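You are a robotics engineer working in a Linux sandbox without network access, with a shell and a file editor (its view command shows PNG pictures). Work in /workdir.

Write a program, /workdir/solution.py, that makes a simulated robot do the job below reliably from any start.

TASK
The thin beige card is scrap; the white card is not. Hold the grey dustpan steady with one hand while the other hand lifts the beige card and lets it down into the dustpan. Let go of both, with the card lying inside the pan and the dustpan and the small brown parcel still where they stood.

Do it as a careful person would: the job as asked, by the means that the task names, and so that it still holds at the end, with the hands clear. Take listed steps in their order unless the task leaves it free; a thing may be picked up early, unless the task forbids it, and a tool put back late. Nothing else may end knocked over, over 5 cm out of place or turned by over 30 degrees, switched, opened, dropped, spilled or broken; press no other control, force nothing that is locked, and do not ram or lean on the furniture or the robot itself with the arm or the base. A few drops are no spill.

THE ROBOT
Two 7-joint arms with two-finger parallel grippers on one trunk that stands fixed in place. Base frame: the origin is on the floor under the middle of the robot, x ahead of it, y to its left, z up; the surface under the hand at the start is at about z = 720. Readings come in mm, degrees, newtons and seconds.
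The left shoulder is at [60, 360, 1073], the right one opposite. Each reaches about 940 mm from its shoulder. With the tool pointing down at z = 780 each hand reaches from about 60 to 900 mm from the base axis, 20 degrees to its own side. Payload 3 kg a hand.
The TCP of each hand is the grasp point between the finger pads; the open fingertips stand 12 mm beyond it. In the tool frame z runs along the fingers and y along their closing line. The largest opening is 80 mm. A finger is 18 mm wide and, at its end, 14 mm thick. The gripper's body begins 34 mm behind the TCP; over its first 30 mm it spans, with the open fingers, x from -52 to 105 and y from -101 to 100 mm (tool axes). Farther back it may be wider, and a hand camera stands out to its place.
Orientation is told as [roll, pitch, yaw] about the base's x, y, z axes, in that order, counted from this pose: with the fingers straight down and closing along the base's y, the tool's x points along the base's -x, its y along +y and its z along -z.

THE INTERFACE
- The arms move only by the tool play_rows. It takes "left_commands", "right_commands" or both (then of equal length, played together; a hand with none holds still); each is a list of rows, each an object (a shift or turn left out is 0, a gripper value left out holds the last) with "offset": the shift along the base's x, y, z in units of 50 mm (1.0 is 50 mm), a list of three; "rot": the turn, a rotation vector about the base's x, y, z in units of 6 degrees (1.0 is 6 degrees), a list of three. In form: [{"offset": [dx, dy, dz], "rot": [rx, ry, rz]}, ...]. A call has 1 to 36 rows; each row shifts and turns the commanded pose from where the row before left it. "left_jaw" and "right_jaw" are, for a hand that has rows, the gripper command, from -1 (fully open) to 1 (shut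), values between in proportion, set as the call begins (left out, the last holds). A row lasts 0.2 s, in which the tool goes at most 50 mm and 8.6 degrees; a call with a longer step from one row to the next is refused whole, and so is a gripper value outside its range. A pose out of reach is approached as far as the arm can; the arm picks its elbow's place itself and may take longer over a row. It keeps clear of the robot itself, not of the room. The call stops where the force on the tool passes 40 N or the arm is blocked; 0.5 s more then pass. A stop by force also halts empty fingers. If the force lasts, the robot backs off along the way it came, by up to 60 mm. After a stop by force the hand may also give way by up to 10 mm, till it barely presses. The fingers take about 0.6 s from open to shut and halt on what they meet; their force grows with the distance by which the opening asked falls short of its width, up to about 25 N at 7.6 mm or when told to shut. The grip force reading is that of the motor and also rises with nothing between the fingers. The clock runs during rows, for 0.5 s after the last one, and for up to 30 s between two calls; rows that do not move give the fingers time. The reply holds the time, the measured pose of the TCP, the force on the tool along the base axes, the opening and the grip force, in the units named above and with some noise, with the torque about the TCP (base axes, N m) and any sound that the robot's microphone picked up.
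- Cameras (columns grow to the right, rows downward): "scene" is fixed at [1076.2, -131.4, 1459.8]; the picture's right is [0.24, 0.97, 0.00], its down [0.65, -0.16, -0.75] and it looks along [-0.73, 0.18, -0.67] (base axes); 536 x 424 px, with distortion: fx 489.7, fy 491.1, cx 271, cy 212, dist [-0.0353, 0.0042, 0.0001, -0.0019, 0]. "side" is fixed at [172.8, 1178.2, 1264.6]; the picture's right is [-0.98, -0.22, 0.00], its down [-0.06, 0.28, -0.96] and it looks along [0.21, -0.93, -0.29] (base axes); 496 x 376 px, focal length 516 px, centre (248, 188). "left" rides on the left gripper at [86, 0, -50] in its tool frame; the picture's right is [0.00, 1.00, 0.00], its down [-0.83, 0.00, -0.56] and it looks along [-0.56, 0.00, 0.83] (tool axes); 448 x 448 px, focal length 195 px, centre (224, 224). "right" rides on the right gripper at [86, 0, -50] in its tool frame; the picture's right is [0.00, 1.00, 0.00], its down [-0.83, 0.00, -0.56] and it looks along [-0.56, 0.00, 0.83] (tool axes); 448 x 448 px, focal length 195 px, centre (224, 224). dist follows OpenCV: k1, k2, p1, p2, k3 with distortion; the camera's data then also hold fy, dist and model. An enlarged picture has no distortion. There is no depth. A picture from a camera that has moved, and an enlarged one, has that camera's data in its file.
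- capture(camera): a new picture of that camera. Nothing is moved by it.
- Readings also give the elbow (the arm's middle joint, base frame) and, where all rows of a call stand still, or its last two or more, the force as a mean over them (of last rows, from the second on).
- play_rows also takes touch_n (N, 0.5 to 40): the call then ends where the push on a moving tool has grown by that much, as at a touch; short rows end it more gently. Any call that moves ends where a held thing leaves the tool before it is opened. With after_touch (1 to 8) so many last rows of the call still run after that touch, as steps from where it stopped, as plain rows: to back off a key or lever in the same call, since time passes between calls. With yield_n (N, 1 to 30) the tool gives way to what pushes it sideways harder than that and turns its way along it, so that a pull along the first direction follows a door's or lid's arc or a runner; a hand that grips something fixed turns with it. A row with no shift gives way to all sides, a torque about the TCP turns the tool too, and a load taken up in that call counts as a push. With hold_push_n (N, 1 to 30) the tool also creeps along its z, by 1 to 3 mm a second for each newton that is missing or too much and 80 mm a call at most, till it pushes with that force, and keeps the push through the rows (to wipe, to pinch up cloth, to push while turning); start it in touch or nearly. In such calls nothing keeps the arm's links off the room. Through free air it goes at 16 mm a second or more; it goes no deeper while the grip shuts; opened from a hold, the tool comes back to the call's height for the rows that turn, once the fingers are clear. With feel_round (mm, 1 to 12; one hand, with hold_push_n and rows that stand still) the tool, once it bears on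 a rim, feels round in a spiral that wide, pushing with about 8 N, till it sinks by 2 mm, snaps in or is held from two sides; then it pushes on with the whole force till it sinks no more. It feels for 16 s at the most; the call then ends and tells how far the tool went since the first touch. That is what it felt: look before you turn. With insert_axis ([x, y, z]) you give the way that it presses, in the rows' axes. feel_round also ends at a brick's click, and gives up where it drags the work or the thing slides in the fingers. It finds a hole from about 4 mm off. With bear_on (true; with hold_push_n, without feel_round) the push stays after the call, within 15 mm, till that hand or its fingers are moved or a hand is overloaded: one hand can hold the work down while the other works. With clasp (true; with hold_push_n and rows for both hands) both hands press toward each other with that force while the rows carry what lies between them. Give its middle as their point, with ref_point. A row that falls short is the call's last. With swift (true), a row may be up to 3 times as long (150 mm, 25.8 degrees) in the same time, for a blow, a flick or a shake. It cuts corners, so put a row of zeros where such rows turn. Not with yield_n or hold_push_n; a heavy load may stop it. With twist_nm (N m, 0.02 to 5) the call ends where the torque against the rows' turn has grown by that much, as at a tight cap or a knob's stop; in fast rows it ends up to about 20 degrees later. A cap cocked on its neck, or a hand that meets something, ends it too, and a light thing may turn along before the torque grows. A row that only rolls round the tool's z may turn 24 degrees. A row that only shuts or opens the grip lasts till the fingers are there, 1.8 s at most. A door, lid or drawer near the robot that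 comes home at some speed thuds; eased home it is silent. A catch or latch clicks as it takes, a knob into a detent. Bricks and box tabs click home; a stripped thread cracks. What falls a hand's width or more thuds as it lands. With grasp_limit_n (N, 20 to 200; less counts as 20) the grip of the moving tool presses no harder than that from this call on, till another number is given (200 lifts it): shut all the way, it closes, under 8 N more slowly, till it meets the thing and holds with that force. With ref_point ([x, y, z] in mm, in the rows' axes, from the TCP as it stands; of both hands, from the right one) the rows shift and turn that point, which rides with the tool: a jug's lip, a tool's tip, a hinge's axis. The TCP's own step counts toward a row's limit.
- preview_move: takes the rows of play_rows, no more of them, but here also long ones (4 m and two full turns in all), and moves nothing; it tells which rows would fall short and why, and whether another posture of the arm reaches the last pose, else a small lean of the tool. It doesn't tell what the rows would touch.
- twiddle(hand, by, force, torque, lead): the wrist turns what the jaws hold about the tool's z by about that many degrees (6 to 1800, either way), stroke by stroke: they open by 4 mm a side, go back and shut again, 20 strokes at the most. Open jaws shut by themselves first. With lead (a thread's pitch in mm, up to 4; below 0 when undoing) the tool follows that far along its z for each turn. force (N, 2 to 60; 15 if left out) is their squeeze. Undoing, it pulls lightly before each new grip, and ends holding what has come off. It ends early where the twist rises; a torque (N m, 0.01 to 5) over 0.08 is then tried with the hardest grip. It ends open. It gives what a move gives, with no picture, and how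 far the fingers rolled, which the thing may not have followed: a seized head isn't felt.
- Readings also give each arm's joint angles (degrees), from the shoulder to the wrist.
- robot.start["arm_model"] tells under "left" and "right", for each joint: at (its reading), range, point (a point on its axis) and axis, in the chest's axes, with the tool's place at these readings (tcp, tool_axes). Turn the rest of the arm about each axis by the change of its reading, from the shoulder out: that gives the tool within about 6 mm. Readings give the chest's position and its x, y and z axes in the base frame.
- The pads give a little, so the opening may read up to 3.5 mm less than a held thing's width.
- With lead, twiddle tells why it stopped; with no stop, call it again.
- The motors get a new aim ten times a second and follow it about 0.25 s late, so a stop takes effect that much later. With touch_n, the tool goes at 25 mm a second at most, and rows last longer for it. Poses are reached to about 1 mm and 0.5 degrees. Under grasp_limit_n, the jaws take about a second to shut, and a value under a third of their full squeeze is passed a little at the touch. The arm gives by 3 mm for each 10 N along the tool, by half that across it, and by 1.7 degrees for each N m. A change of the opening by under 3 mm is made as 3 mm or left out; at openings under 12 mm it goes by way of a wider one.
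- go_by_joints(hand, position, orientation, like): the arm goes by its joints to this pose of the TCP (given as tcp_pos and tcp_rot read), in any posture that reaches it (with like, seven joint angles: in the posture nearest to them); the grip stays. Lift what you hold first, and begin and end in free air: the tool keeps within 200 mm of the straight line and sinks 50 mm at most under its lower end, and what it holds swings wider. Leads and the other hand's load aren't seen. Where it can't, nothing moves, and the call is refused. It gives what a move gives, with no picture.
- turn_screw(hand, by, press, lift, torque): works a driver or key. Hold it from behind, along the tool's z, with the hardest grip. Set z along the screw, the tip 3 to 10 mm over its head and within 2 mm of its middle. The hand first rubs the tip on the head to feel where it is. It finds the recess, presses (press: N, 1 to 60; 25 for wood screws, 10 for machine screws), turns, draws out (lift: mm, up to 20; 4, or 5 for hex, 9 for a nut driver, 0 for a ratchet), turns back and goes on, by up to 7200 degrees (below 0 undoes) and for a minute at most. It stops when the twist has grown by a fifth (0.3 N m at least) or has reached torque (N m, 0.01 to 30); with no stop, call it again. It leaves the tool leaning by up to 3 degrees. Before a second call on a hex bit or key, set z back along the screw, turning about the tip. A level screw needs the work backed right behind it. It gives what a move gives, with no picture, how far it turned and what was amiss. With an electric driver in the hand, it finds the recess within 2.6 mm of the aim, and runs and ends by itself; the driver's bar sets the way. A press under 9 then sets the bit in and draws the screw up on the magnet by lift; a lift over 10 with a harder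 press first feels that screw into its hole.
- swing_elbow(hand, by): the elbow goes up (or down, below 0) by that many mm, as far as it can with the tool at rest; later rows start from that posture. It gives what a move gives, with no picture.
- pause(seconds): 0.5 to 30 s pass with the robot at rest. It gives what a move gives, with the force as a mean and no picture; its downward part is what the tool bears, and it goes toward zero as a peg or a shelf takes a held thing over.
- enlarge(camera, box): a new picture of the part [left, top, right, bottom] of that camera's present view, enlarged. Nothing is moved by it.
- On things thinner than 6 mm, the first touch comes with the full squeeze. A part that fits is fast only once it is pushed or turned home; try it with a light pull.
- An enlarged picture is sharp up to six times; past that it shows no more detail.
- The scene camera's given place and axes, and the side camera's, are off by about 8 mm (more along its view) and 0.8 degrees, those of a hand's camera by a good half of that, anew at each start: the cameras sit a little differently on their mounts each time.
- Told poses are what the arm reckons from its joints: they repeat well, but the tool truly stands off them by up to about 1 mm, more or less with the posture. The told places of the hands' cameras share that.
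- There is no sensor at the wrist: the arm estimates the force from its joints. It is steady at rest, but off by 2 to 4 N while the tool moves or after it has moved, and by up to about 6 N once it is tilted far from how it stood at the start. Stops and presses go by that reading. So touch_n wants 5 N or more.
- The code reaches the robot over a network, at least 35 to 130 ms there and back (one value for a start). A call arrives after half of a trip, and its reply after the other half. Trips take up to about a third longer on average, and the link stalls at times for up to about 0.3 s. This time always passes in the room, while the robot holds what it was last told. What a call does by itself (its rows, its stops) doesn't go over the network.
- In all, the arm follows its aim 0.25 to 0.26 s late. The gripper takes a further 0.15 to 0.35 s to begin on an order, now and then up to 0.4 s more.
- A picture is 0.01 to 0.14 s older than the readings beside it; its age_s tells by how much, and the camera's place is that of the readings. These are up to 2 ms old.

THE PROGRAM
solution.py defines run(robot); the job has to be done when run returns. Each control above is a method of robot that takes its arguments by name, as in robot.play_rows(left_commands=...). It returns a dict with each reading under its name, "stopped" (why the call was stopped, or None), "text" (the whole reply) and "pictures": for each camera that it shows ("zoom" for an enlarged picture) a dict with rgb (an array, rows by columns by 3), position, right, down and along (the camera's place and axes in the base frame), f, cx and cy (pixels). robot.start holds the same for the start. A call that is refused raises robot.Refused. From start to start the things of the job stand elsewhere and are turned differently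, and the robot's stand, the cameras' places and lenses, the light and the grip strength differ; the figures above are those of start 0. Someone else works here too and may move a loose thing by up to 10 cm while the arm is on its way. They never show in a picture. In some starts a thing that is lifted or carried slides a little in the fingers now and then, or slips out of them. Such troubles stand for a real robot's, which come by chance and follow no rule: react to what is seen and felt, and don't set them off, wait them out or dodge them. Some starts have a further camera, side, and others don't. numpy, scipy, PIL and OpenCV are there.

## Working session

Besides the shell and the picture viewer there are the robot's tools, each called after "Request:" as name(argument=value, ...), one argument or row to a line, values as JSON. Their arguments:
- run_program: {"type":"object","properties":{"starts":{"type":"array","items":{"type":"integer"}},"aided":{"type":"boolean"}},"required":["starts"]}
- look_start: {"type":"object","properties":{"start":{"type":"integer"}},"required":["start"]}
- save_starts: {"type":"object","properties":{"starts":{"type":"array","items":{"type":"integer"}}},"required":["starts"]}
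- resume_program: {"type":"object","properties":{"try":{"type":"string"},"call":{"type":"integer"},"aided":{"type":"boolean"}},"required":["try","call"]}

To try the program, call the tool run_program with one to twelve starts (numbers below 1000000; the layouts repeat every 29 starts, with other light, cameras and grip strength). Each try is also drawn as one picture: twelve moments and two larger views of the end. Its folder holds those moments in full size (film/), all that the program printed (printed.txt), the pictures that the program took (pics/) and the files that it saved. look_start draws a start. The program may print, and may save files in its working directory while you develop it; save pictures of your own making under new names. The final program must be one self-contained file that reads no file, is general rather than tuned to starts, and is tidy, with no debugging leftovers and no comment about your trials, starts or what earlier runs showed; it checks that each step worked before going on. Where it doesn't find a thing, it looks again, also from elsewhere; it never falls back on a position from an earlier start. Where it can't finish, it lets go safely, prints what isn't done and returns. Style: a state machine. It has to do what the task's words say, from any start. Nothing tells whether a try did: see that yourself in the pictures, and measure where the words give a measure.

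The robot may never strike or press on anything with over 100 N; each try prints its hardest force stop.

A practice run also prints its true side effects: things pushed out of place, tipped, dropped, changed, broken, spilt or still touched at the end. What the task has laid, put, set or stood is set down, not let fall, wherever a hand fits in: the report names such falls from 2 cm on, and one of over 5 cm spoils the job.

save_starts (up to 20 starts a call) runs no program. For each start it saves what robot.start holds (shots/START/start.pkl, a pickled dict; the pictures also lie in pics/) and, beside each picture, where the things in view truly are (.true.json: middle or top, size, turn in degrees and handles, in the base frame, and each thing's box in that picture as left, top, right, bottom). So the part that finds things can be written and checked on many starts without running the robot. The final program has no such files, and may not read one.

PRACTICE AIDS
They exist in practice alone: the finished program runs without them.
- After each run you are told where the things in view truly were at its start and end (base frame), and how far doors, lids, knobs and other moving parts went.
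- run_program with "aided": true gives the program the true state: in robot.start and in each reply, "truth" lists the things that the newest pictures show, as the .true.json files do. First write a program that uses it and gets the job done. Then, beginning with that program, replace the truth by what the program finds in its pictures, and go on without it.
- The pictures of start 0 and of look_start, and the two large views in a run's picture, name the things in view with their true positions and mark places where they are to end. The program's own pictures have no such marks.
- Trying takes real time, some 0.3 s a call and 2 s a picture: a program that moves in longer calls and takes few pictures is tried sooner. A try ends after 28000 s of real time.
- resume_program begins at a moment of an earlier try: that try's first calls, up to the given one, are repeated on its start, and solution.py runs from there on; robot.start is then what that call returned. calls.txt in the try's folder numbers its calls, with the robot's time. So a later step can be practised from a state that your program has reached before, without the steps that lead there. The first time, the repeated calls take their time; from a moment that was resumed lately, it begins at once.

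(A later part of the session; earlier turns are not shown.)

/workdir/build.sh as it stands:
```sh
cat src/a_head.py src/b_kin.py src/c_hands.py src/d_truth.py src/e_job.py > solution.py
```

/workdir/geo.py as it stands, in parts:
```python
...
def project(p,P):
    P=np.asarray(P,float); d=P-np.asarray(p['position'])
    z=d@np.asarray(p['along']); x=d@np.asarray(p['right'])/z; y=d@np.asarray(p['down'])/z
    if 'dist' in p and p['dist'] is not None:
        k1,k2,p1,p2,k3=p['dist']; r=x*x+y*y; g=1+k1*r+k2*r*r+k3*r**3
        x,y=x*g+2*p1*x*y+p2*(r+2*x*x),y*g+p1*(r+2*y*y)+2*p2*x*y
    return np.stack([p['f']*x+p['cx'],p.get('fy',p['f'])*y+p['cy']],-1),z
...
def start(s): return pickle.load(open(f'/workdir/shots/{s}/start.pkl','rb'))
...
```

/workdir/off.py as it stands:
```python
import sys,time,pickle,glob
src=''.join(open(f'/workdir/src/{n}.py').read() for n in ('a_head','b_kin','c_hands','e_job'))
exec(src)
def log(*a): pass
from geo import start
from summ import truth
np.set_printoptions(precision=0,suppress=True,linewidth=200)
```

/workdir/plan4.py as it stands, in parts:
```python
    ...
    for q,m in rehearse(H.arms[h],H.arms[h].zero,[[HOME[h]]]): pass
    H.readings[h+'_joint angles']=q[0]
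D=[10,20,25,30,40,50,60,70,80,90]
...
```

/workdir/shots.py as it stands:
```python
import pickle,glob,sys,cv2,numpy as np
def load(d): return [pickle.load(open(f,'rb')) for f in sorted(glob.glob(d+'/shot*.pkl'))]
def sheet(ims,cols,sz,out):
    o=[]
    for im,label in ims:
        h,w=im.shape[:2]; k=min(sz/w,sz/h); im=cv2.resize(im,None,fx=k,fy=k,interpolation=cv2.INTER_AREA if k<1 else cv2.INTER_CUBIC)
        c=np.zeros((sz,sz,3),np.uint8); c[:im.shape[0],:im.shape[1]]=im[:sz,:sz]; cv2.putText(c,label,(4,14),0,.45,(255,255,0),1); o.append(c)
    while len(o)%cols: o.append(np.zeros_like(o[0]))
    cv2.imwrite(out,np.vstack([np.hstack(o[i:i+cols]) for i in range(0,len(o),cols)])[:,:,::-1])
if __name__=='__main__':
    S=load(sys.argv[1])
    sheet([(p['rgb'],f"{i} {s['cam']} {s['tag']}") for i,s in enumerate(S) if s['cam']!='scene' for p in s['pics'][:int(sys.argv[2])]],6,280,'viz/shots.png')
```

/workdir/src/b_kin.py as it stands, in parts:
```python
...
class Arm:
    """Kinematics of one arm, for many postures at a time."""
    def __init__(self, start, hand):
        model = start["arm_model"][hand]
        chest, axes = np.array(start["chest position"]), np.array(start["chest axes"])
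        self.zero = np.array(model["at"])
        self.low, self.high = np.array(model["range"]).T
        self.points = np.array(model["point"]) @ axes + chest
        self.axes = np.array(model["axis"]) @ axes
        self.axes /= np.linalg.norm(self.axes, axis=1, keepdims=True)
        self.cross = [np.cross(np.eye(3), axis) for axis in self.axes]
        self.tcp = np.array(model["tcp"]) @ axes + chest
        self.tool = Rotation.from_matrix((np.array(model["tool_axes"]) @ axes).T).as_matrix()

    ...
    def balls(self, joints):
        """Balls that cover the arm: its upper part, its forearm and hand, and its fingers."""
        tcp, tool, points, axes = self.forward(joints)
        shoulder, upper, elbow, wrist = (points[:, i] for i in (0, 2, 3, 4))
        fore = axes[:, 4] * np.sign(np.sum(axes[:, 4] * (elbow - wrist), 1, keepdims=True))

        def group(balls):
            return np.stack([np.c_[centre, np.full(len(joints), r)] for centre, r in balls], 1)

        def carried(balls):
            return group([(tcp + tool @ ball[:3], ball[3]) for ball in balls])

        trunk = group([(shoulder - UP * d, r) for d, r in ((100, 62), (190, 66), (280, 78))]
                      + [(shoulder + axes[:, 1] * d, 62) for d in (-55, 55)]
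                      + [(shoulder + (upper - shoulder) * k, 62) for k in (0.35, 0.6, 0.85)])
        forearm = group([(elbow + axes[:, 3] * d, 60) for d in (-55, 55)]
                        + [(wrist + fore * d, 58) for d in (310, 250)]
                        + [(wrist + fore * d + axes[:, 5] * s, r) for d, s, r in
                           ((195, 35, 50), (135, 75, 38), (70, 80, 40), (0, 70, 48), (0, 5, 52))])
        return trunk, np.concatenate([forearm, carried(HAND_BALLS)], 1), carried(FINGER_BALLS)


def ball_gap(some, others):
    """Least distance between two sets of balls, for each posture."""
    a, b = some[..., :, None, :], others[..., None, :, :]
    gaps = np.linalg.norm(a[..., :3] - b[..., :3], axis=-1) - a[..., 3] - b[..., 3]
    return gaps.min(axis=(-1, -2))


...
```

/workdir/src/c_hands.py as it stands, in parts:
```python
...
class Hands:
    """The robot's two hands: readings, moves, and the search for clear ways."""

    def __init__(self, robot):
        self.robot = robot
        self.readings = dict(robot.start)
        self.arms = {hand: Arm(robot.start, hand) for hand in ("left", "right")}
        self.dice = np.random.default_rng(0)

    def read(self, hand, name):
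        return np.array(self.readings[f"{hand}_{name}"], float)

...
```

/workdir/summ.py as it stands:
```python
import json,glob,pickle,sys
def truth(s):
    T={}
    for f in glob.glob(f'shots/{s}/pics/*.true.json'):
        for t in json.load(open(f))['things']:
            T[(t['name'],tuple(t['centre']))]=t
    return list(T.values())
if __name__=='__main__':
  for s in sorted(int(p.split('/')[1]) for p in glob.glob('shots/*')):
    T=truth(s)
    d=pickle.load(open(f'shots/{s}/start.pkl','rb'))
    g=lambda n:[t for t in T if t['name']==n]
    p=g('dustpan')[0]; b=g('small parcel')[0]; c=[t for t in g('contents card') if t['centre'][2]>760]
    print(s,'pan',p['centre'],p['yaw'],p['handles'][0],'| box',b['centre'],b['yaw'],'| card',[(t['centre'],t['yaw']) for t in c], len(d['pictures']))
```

```bash
cd /workdir && python3 - <<'EOF'
s=open('src/b_kin.py').read()
s=s.replace('''        self.zero = np.array(model["at"])
''','''        self.mirror = -1 if hand == "left" else 1
        self.zero = np.array(model["at"])
''').replace("[(wrist + fore * d + axes[:, 5] * s, r) for d, s, r in","[(wrist + fore * d + axes[:, 5] * s * self.mirror, r) for d, s, r in")
open('src/b_kin.py','w').write(s)
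EOF
python3 - <<'EOF'
exec(open('/workdir/off.py').read())
from shots import load,sheet
from geo import project
def rep(tag,st,ql,qr):
    L,R=Arm(st,'left'),Arm(st,'right')
    bl,br=np.concatenate(L.balls(ql[None]),1),np.concatenate(R.balls(qr[None]),1)
    print(tag,'balls',int(ball_gap(bl,br)[0]))
for d in sorted(glob.glob('runs/00[89]*')):
    s=int(d.split('start')[1]); S=[x for x in load(d) if x['tag']=='low']
    if S: r=S[0]['readings']; rep(d[5:],start(s),np.array(r['left_joint angles']),np.array(r['right_joint angles']))
r=load('runs/010_start28')[-1]['readings']
for q in ([21.8,76.8,48.3,69.5,-50.8,39.1,-110.4],[46.1,88.2,27.,20.9,-9.7,81.,-205.5],[29.2,96.,82.,38.3,-69.5,88.6,-206.]): rep('FAIL',start(28),np.array(q),np.array(r['right_joint angles']))
ims=[]
for d,s,k in(('runs/008_start7',7,0),('runs/008_start10',10,0),('runs/008_start9',9,-1)):
    x=[x for x in load(d) if x['cam']=='scene'][k]; p=x['pics'][0]; im=cv2.resize(p['rgb'],None,fx=1.5,fy=1.5)
    for h in('left','right'):
        B=np.concatenate(Arm(start(s),h).balls(np.array(x['readings'][h+'_joint angles'])[None]),1)[0]
        uv,z=project(p,B[:,:3])
        for k,(u,zz,b) in enumerate(zip(uv,z,B)):
            cv2.circle(im,tuple(int(v*1.5) for v in u),int(1.5*p['f']*b[3]/zz),(0,255,0),1)
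    ims.append((im,d))
sheet(ims,3,560,'viz/shots.png'); cv2.imwrite('viz/shots.png',cv2.imread('viz/shots.png')[:440])
EOF
```

```text
008_start10 balls 41
008_start7 balls 28
008_start9 balls 64
009_start17 balls 17
009_start18 balls 71
009_start21 balls 27
009_start32 balls 72
FAIL balls -2
FAIL balls -24
FAIL balls -8
```

View /workdir/viz/shots.png

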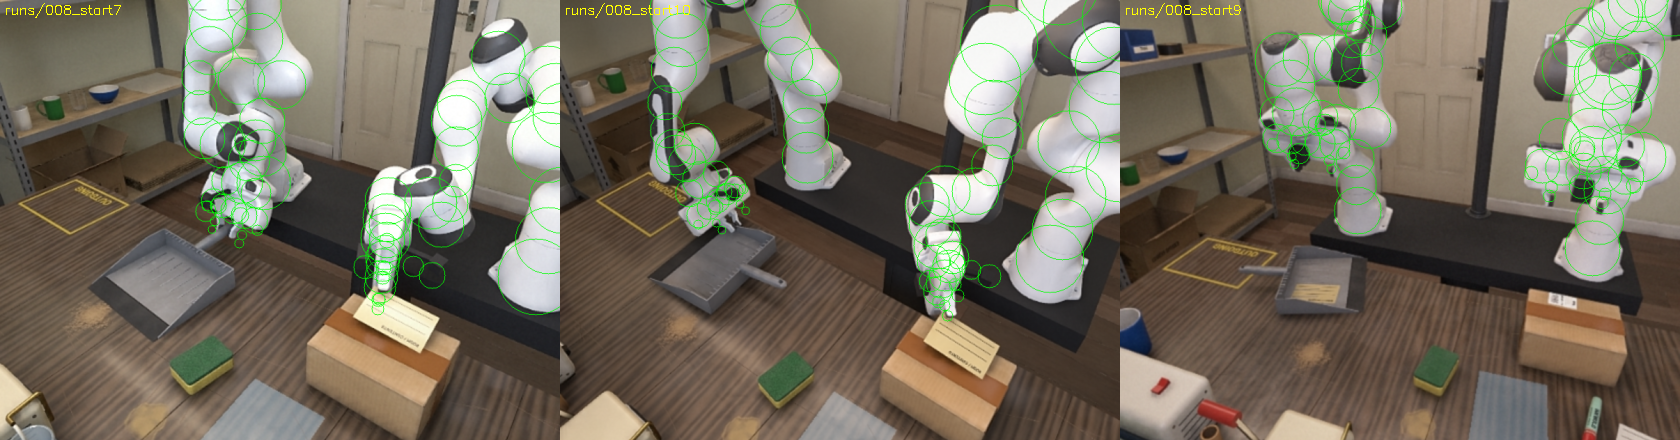

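```bash
cd /workdir && ls -la . src && cat build.sh && cat src/a_head.py src/b_kin.py
```

```text
.:
total 136
drwxr-xr-x  8 agent agent  4096 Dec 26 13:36 .
drwxr-xr-x 22 root  root   4096 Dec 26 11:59 ..
-rw-r--r--  1 agent agent    88 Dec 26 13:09 build.sh
-rw-r--r--  1 agent agent  1235 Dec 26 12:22 e1.py
-rw-r--r--  1 agent agent  2199 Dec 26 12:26 e2.py
-rw-r--r--  1 agent agent  1482 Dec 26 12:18 geo.py
-rw-r--r--  1 agent agent  1971 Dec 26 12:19 kin.py
-rw-r--r--  1 agent agent   178 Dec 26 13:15 lg.sh
-rw-r--r--  1 agent agent  2836 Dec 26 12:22 lib0.py
-rw-r--r--  1 agent agent   618 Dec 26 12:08 mont.py
-rw-r--r--  1 agent agent   257 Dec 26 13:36 off.py
drwxr-xr-x  2 agent agent  4096 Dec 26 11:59 pics
-rw-r--r--  1 agent agent  2660 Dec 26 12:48 plan3.py
-rw-r--r--  1 agent agent  1123 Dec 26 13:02 plan4.py
-rw-r--r--  1 agent agent  3552 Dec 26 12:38 plan_test.py
-rw-r--r--  1 agent agent  3811 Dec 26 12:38 plan_test2.py
drwxr-xr-x 29 agent agent  4096 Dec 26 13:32 runs
-rw-r--r--  1 agent agent   606 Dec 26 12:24 sheet.py
drwxr-xr-x 42 agent agent  4096 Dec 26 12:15 shots
-rw-r--r--  1 agent agent   826 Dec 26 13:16 shots.py
-rw-r--r--  1 agent agent 40116 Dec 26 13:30 solution.py
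drwxr-xr-x  2 agent agent  4096 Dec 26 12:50 src
drwxr-xr-x  3 agent agent  4096 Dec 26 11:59 start0
-rw-r--r--  1 agent agent   692 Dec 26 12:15 summ.py
drwxr-xr-x  2 agent agent  4096 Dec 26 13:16 viz

src:
total 60
drwxr-xr-x 2 agent agent  4096 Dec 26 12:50 .
drwxr-xr-x 8 agent agent  4096 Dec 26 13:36 ..
-rw-r--r-- 1 agent agent  2959 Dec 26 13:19 a_head.py
-rw-r--r-- 1 agent agent  7435 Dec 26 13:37 b_kin.py
-rw-r--r-- 1 agent agent  9529 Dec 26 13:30 c_hands.py
-rw-r--r-- 1 agent agent  2442 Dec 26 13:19 d_truth.py
-rw-r--r-- 1 agent agent 17815 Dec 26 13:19 e_job.py
-rw-r--r-- 1 agent agent  2156 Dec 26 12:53 x_prev.py
cat src/a_head.py src/b_kin.py src/c_hands.py src/d_truth.py src/e_job.py > solution.py
"""Hold the dustpan with the right hand while the left hand lays the beige card in it.

Lengths are in mm and angles in degrees, in the robot's base frame.
"""
import collections
import itertools

import cv2
import numpy as np
from scipy.spatial.transform import Rotation

UP = np.array([0.0, 0.0, 1.0])
DOWN = np.diag([-1.0, 1.0, -1.0])                       # tool axes, fingers straight down
LEVEL = np.array([[0.0, 0, 1], [1, 0, 0], [0, 1, 0]])   # fingers ahead, closing vertically
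FINGERTIP = 12.0                                        # from the TCP to the fingers' ends
FINGER_HALF_WIDTH = 9.0
FULL_OPENING = 80.0

TABLE_Z = 720.0
# The things, each in its own frame, with the origin under its middle.
CARD_HALF = np.array([37.5, 60.0])
PARCEL_HALF = np.array([75.0, 100.0])
PARCEL_HEIGHT = 100.0
PAN_BACK, PAN_LIP, PAN_FRONT = -42.0, 126.5, 171.5      # x runs from the handle to the lip
PAN_SIDE, PAN_WALL, PAN_FLOOR = 121.0, 49.0, 3.0
HANDLE_END, HANDLE_RADIUS = -171.0, 11.0


def handle_height(x):
    """Height of the handle's axis over the table."""
    return 49.0 - 0.09 * (x + 118.0)


def wall_height(x):
    """Height of a side wall's rim over the table."""
    return min(PAN_WALL, PAN_WALL - 0.285 * (x - 10.0))


# ---------------------------------------------------------------- geometry

def turn(axis, degrees):
    return Rotation.from_euler(axis, degrees, degrees=True).as_matrix()


def heading(degrees):
    return np.array([np.cos(np.radians(degrees)), np.sin(np.radians(degrees)), 0.0])


def wrap(degrees, period=360.0):
    return (degrees + period / 2) % period - period / 2


def aimed(direction, pitch):
    """Tool axes with the fingers pitched down along a direction, one above the other."""
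    return turn("z", direction) @ turn("y", pitch) @ LEVEL


def to_world(place, points):
    """Points of a thing's frame in the base frame; place is (x, y, z, yaw)."""
    return np.asarray(points, float) @ turn("z", place[3]).T + place[:3]


def to_local(place, points):
    return (np.asarray(points, float) - place[:3]) @ turn("z", place[3])


def rectangle(half):
    return np.array([[-1, -1, 0], [1, -1, 0], [1, 1, 0], [-1, 1, 0]]) * np.append(half, 0)


def outside(place, half, points):
    """How far points lie outside a rectangle, seen from above; negative within it."""
    over = np.abs(to_local(place, points)[..., :2]) - half
    return np.linalg.norm(np.maximum(over, 0), axis=-1) + np.minimum(over.max(axis=-1), 0)


def apart(place, other, radius=60.0):
    """How far two places of a thing differ, at most, within a radius of its middle."""
    turned = np.radians(abs(wrap(place[3] - other[3])))
    return np.linalg.norm(place[:3] - other[:3]) + radius * turned


def floor_margin(pan, points, front=PAN_LIP):
    """How far the outermost of the points lies inside the pan's floor."""
    x, y, _ = to_local(pan, points).T
    return min(x.min() - PAN_BACK, front - x.max(), PAN_SIDE - np.abs(y).max())


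# ---------------------------------------------------------------- arms and clearance

# Balls (x, y, z, radius) that cover the gripper and its camera, in tool axes.
HAND_BALLS = np.array(
    [[0, y, -66, 32] for y in (-70, -35, 0, 35, 70)]
    + [[0, y, -48, 14] for y in (-87, 87)]
    + [[0, y, -125, 36] for y in (-50, 50)]
    + [[0, 0, z, 50] for z in (-135, -190, -240)]
    + [[-32, 0, -56, 22], [55, 0, -72, 20], [88, 0, -56, 24]], float)
FINGER_BALLS = np.array([[0, y, z, 12] for y in (-47, 47) for z in (0, -22)], float)


class Arm:
    """Kinematics of one arm, for many postures at a time."""

    def __init__(self, start, hand):
        model = start["arm_model"][hand]
        chest, axes = np.array(start["chest position"]), np.array(start["chest axes"])
        self.mirror = -1 if hand == "left" else 1
        self.zero = np.array(model["at"])
        self.low, self.high = np.array(model["range"]).T
        self.points = np.array(model["point"]) @ axes + chest
        self.axes = np.array(model["axis"]) @ axes
        self.axes /= np.linalg.norm(self.axes, axis=1, keepdims=True)
        self.cross = [np.cross(np.eye(3), axis) for axis in self.axes]
        self.tcp = np.array(model["tcp"]) @ axes + chest
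        self.tool = Rotation.from_matrix((np.array(model["tool_axes"]) @ axes).T).as_matrix()

    def forward(self, joints):
        """TCP, tool axes, joint points and joint axes."""
        angles = np.radians(joints - self.zero)[:, :, None, None]
        rot, shift = np.tile(np.eye(3), (len(joints), 1, 1)), np.zeros((len(joints), 3))
        points, axes = [], []
        for i, (point, cross) in enumerate(zip(self.points, self.cross)):
            points.append(rot @ point + shift)
            axes.append(rot @ self.axes[i])
            rot = rot @ (np.eye(3) + np.sin(angles[:, i]) * cross
                         + (1 - np.cos(angles[:, i])) * (cross @ cross))
            shift = points[-1] - rot @ point
        return rot @ self.tcp + shift, rot @ self.tool, np.stack(points, 1), np.stack(axes, 1)

    def follow(self, joints, positions, rotations):
        """Joints after a short step of the tool, by the least motion, and the miss in mm."""
        for _ in range(3):
            tcp, tool, points, axes = self.forward(joints)
            twist = Rotation.from_matrix(rotations @ tool.transpose(0, 2, 1)).as_rotvec()
            error = np.hstack([(positions - tcp) / 300, twist])
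            jacobian = np.concatenate([np.cross(axes, tcp[:, None] - points) / 300, axes], 2)
            free = np.ones(joints.shape + (1,))
            for _ in range(2):
                part = jacobian * free
                square = part.transpose(0, 2, 1) @ part + 1e-3 * np.eye(6)
                step = np.degrees(part @ np.linalg.solve(square, error[..., None]))[..., 0]
                free[(joints + step < self.low + 3) | (joints + step > self.high - 3)] = 0
            joints = np.clip(joints + np.clip(step, -20, 20), self.low + 3, self.high - 3)
        return joints, 300 * np.linalg.norm(error, axis=1)

    def slack(self, joints):
        return np.minimum(joints - self.low, self.high - joints).min(axis=1)

    def balls(self, joints):
        """Balls that cover the arm: its upper part, its forearm and hand, and its fingers."""
        tcp, tool, points, axes = self.forward(joints)
        shoulder, upper, elbow, wrist = (points[:, i] for i in (0, 2, 3, 4))
        fore = axes[:, 4] * np.sign(np.sum(axes[:, 4] * (elbow - wrist), 1, keepdims=True))

        def group(balls):
            return np.stack([np.c_[centre, np.full(len(joints), r)] for centre, r in balls], 1)

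        def carried(balls):
            return group([(tcp + tool @ ball[:3], ball[3]) for ball in balls])

        trunk = group([(shoulder - UP * d, r) for d, r in ((100, 62), (190, 66), (280, 78))]
                      + [(shoulder + axes[:, 1] * d, 62) for d in (-55, 55)]
                      + [(shoulder + (upper - shoulder) * k, 62) for k in (0.35, 0.6, 0.85)])
        forearm = group([(elbow + axes[:, 3] * d, 60) for d in (-55, 55)]
                        + [(wrist + fore * d, 58) for d in (310, 250)]
                        + [(wrist + fore * d + axes[:, 5] * s * self.mirror, r) for d, s, r in
                           ((195, 35, 50), (135, 75, 38), (70, 80, 40), (0, 70, 48), (0, 5, 52))])
        return trunk, np.concatenate([forearm, carried(HAND_BALLS)], 1), carried(FINGER_BALLS)


def ball_gap(some, others):
    """Least distance between two sets of balls, for each posture."""
    a, b = some[..., :, None, :], others[..., None, :, :]
    gaps = np.linalg.norm(a[..., :3] - b[..., :3], axis=-1) - a[..., 3] - b[..., 3]
    return gaps.min(axis=(-1, -2))


def block(place, low, high):
    """An obstacle: a box between two corners, in a thing's frame."""
    low, high = np.array(low, float), np.array(high, float)
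    return to_world(place, (low + high) / 2), turn("z", place[3]), (high - low) / 2


def block_gap(balls, blocks):
    least = np.full(len(balls), np.inf)
    for centre, axes, half in blocks:
        over = np.abs((balls[..., :3] - centre) @ axes) - half
        distance = np.linalg.norm(np.maximum(over, 0), axis=-1) + np.minimum(over.max(-1), 0)
        least = np.minimum(least, (distance - balls[..., 3]).min(axis=1))
    return least


def pan_blocks(pan):
    blocks = [block(pan, [PAN_BACK - 2, -PAN_SIDE, 0], [PAN_BACK + 8, PAN_SIDE, PAN_WALL]),
              block(pan, [HANDLE_END, -HANDLE_RADIUS, 30], [PAN_BACK, HANDLE_RADIUS, 64])]
    for side, x in itertools.product((-PAN_SIDE, PAN_SIDE), (10, 50, 90, 130)):
        blocks.append(block(pan, [PAN_BACK, side - 2, 0], [x + 40, side + 2, wall_height(x)]))
    return blocks


def parcel_block(parcel):
    return block(parcel, [*-PARCEL_HALF, 0], [*PARCEL_HALF, PARCEL_HEIGHT + 1])


def card_block(card):
    return block(card, [*-CARD_HALF, -1], [*CARD_HALF, 1])


def steps_between(start, end, stride, swing):
    """How many steps lead from pose to pose, and the whole turn as a rotation vector."""
    twist = Rotation.from_matrix(end[1] @ start[1].T).as_rotvec(degrees=True)
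    count = max(np.linalg.norm(end[0] - start[0]) / stride, np.linalg.norm(twist) / swing, 1)
    return int(np.ceil(count)), twist


def rows_between(start, poses, stride, swing):
    """Rows that go straight from pose to pose, by at most stride mm and swing degrees each."""
    rows = []
    for pose in poses:
        count, twist = steps_between(start, pose, stride, swing)
        rows += [{"offset": ((pose[0] - start[0]) / count / 50).tolist(),
                  "rot": (twist / count / 6).tolist()}] * count
        start = pose
    return rows


def rehearse(arm, joints, routes):
    """Yield the joints and misses, step by step, along routes of equally many poses."""
    joints = np.broadcast_to(joints, (len(routes), 7))
    poses = list(zip(*arm.forward(joints)[:2]))
    for goals in zip(*routes):
        counts, twists = zip(*(steps_between(a, b, 35, 10) for a, b in zip(poses, goals)))
        p0, r0 = (np.array(part) for part in zip(*poses))
        p1 = np.array([goal[0] for goal in goals])
        for share in np.linspace(0, 1, max(counts) + 1)[1:]:
            turned = Rotation.from_rotvec(np.array(twists) * share, degrees=True).as_matrix()
            joints, miss = arm.follow(joints, p0 + (p1 - p0) * share, turned @ r0)
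            yield joints, miss
        poses = goals
```

```bash
cd /workdir && cat src/c_hands.py src/d_truth.py
```

```text
# ---------------------------------------------------------------- moving

STILL = {"offset": [0.0, 0.0, 0.0]}
UNSAFE = 100.0              # the cost of a way that may touch something
ORIGIN = np.zeros(4)
PLATFORM = block(ORIGIN, [-200, -500, 660], [165, 500, 740])
TABLE = block(ORIGIN, [230, -2000, 0], [2000, 2000, TABLE_Z])
LOW_CLUTTER = block(ORIGIN, [230, -2000, 0], [2000, 2000, TABLE_Z + 35])
TALL_CLUTTER = block(ORIGIN, [750, -2000, 0], [2000, 2000, TABLE_Z + 230])


def yaw_and_tilt(rotation):
    """Split tool axes into a yaw and a tilt that is counted in the yawed frame."""
    x, y, z, w = Rotation.from_matrix(rotation @ DOWN).as_quat()
    yaw = wrap(2 * np.degrees(np.arctan2(z, w)))
    return yaw, Rotation.from_matrix(turn("z", -yaw) @ rotation @ DOWN).as_rotvec()


def detours(start, goal, count, dice):
    """Pairs of poses to pass between two poses: plain ways first, then scattered ones."""
    (yaw0, tilt0), (yaw1, tilt1) = yaw_and_tilt(start[1]), yaw_and_tilt(goal[1])
    short = wrap(yaw1 - yaw0)
    for i in range(count):
        sweep = short - 360 * np.sign(short) if i % 2 and abs(short) > 70 else short
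        if i < 4:
            shares = turns = np.array([0.33, 0.67])
            shifts, upright = np.outer([1, 1], UP * (70 if i > 1 else 0)), 1.0
        else:
            shares = dice.uniform([0.0, 0.55], [0.45, 1.0])
            turns = np.sort(np.clip(shares + dice.normal(0, 0.2, 2), 0, 1))
            shifts = dice.normal([30, 0, 45], [50, 60, 45], (2, 3))
            upright = dice.choice([1.0, 0.6])
        yield [(start[0] + (goal[0] - start[0]) * share + shift,
                turn("z", yaw0 + sweep * t)
                @ Rotation.from_rotvec((tilt0 + (tilt1 - tilt0) * t) * upright).as_matrix() @ DOWN)
               for share, t, shift in zip(shares, turns, shifts)]


class Trouble(Exception):
    """A step did not work; the state machine decides what comes next."""


class Way:
    """A rehearsed way to a piece of work."""

    def __init__(self, cost, index, vias, work, postures):
        self.cost, self.index, self.vias, self.work = cost, index, vias, work
        self.postures = postures


class Hands:
    """The robot's two hands: readings, moves, and the search for clear ways."""

    def __init__(self, robot):
        self.robot = robot
        self.readings = dict(robot.start)
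        self.arms = {hand: Arm(robot.start, hand) for hand in ("left", "right")}
        self.dice = np.random.default_rng(0)

    def read(self, hand, name):
        return np.array(self.readings[f"{hand}_{name}"], float)

    def pose(self, hand):
        return self.read(hand, "tcp_pos"), turn("xyz", self.read(hand, "tcp_rot")) @ DOWN

    def balls(self, hand, joints=None):
        joints = self.read(hand, "joint angles")[None] if joints is None else joints
        return np.concatenate(self.arms[hand].balls(joints), 1)

    def play(self, hand, rows, opening=None, **options):
        """Play rows, and return why they were stopped, if they were."""
        if opening is not None:
            options[f"{hand}_jaw"] = 1 - 2 * opening / FULL_OPENING
        for first in range(0, len(rows), 36):
            try:
                reply = self.robot.play_rows(**{f"{hand}_commands": rows[first:first + 36]},
                                             **options)
            except self.robot.Refused as refusal:
                raise Trouble(f"a move was refused: {refusal}") from refusal
            self.readings.update(reply)
            if reply["stopped"]:
                return reply["stopped"]
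        return None

    def move(self, hand, poses, stride=35.0, swing=7.0, **options):
        return self.play(hand, rows_between(self.pose(hand), poses, stride, swing), **options)

    def reach(self, hand, poses, within=4.0, **options):
        """Move through free air, and make sure of having arrived."""
        stopped = self.move(hand, poses, **options)
        if not stopped and not self.is_at(hand, poses[-1], within):
            stopped = self.move(hand, poses[-1:], stride=10.0, swing=3.0)
        if stopped or not self.is_at(hand, poses[-1], within):
            raise Trouble(f"the {hand} hand did not arrive ({stopped or 'it fell short'})")

    def is_at(self, hand, pose, within):
        position, rotation = self.pose(hand)
        angle = np.degrees(Rotation.from_matrix(rotation @ pose[1].T).magnitude())
        return np.linalg.norm(position - pose[0]) < within and angle < 0.6 * within

    def shift(self, hand, offset, **options):
        position, rotation = self.pose(hand)
        return self.move(hand, [(position + offset, rotation)], **options)

    def grip(self, hand, opening, **options):
        """Set the fingers, wait for them, and return their opening and force."""
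        self.play(hand, [STILL] * 6, opening, **options)
        return float(self.read(hand, "width")), float(self.read(hand, "grip_force"))

    def judge(self, hand, joints, routes, blocks, other, load=None, in_air=True):
        """Cost of each route, infinite if it is unsafe or out of reach, and its last posture."""
        arm, cost = self.arms[hand], np.zeros(len(routes))
        blocks = [PLATFORM, TALL_CLUTTER, *blocks]
        last = joints
        for joints, miss in rehearse(arm, joints, routes):
            trunk, forearm, fingers = arm.balls(joints)
            moving = np.concatenate([forearm, fingers], 1)
            if load is not None and in_air:
                tcp, tool = arm.forward(joints)[:2]
                centres = tcp[:, None] + load @ tool.transpose(0, 2, 1)
                moving = np.concatenate([moving, np.insert(centres, 3, 5.0, axis=2)], 1)
                cost += 0.002 * np.maximum(0, 380 - centres[..., 0].mean(1))
            gaps = [(block_gap(moving if in_air else forearm, blocks), 2.0, 30.0),
                    (ball_gap(trunk, moving[:, 7:]), 5.0, 35.0),
                    (arm.slack(joints), 0.0, 12.0)]
            if other is not None:
                gaps.append((ball_gap(moving, other), 8.0, 70.0))
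            for gap, least, wanted in gaps:
                cost += np.maximum(0, 1 - gap / wanted) ** 2 + UNSAFE * (gap < least)
            cost += 0.004 * np.linalg.norm(joints - last, axis=1) + 1e4 * (miss > 12)
            last = joints
        return cost, joints

    def ways(self, hand, works, blocks, load=None, joints=None, alone=False, tries=6):
        """Rehearse ways to each piece of work, a list of poses; the cheapest come first."""
        joints = self.read(hand, "joint angles") if joints is None else joints
        other = None if alone else self.balls("left" if hand == "right" else "right")
        start = [part[0] for part in self.arms[hand].forward(joints[None])[:2]]
        options = [(i, vias) for i, work in enumerate(works)
                   for vias in detours(start, work[0], tries, self.dice)]
        cost, posture = self.judge(hand, joints, [vias + works[i][:1] for i, vias in options],
                                   blocks + [LOW_CLUTTER], other, load)
        postures = [posture]
        for k in range(1, len(works[0])):
            more, posture = self.judge(hand, posture, [works[i][k:k + 1] for i, _ in options],
                                       blocks + [TABLE], other, in_air=False)
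            cost += more
            postures.append(posture)
        best = {}
        for n in np.argsort(cost):
            i, vias = options[n]
            best.setdefault(i, Way(cost[n], i, vias, works[i], np.array(postures)[:, n]))
        return list(best.values())

    def in_reach(self, hand, poses):
        """Whether the robot's own preview finds every pose in reach."""
        rows = rows_between(self.pose(hand), poses, 120.0, 30.0)[:36]
        try:
            text = self.robot.preview_move(**{f"{hand}_commands": rows})["text"]
            if "fall short" in text: log("  PREVIEW", len(rows), text)
            return "fall short" not in text
        except self.robot.Refused:
            return False

    def choose(self, hand, works, blocks, load=None, extra=None):
        """The best clear way to one of the pieces of work, or None."""
        extra = np.zeros(len(works)) if extra is None else np.asarray(extra)
        order = list(range(len(works)))
        if len(works) > 4:
            order = [way.index for way in sorted(self.ways(hand, works, blocks, load, tries=8),
                                                 key=lambda way: way.cost + extra[way.index])]
        for count, tries in ((4, 100), (12, 400)) if works else ():
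            chosen = order[:count]
            ways = self.ways(hand, [works[i] for i in chosen], blocks, load,
                             tries=tries // len(chosen))
            for way in ways:
                way.index = chosen[way.index]
            for way in sorted(ways, key=lambda way: way.cost + extra[way.index]):
                log("way", hand, way.index, round(way.cost, 1), round(extra[way.index], 1), way.postures[-1])
                if way.cost < UNSAFE and self.in_reach(hand, way.vias + way.work):
                    return way
        return None

    def travel(self, hand, works, blocks, load=None, extra=None, **options):
        """Go to the first pose of the best piece of work, and return its index."""
        way = self.choose(hand, works, blocks, load, extra)
        if way is None:
            raise Trouble(f"there is no clear way for the {hand} hand")
        self.reach(hand, way.vias + way.work[:1], **options)
        return way.index

_log=open('log.txt','w',buffering=1)
np.set_printoptions(precision=1,suppress=True,linewidth=200)
def log(*a): print(*a,file=_log)
import pickle
class Eyes:
    def __init__(s,robot,hands): s.robot=robot; s.hands=hands; s.known={}; s.n=0; s.take(robot.start)
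    def take(s,r):
        T=r['truth']['things'] if isinstance(r['truth'],dict) else r['truth']; s.fresh=[]
        for t in T:
            n=t['name']
            if n=='contents card' and abs(t['yaw']+104)<2 and t['centre'][2]==720 and t['centre'][0]>600 and t['centre'][1]>300: continue
            if n in('contents card','dustpan','small parcel'): s.known[n]=t; s.fresh.append(n)
    def shot(s,cam,tag,P=None,rad=0):
        r=s.robot.capture(camera=cam); s.take(r); p=r['pictures'][cam]; pics=[p]
        if P is not None:
            d=np.array(P)-p['position']; z=d@p['along']; u=np.array([p['f']*(d@p['right'])/z+p['cx'],p['f']*(d@p['down'])/z+p['cy']]); h=min(p['f']*rad/z,200)
            u=np.clip(u,h,np.array(p['rgb'].shape[1::-1])-h)
            pics.append(s.robot.enlarge(camera=cam,box=[int(u[0]-h),int(u[1]-h),int(u[0]+h),int(u[1]+h)])['pictures']['zoom'])
        s.n+=1
        pickle.dump(dict(cam=cam,tag=tag,pics=pics,truth=dict(s.known),fresh=s.fresh,readings={k:v for k,v in s.hands.readings.items() if k.startswith(('left_','right_'))}),open(f'shot{s.n:02d}.pkl','wb'))
    def pan(s,cam,zoom=False):
        s.shot(cam,'pan',s.known['dustpan']['centre'] if zoom else None,220); t=s.known['dustpan']; log('T pan',t['centre'],t['yaw'],t['tilt'])
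        yaw=np.degrees(np.arctan2(t['centre'][1]-t['handles'][0][1],t['centre'][0]-t['handles'][0][0]))
        return np.array([*t['centre'][:2],720,(yaw+t['yaw'])/2])
    def card(s,cam,zoom=False):
        s.shot(cam,'card',s.known['contents card']['centre'],150 if zoom else 110); c=s.known['contents card']; b=s.known['small parcel']
        log('T card',c['centre'],c['yaw'],c['tilt'],b['centre'],b['yaw'])
        return np.array([*b['centre'][:2],720,wrap(b['yaw']+90,180)]),np.array([*c['centre'][:2],c['centre'][2]+.5,wrap(c['yaw']+90,180)])
    def note(s,tag):
        s.shot('left',tag)
        if 'contents card' not in s.fresh: s.shot('scene',tag)
        c=s.known['contents card']; p,R=s.hands.pose('left'); t=s.known['dustpan']
        log('T',tag,'contents card' in s.fresh,c['centre'],c['yaw'],c['tilt'],c['foot_top_z'],'in tool',R.T@(c['centre']-p),'pan',t['centre'],t['yaw'],t['tilt'])
```

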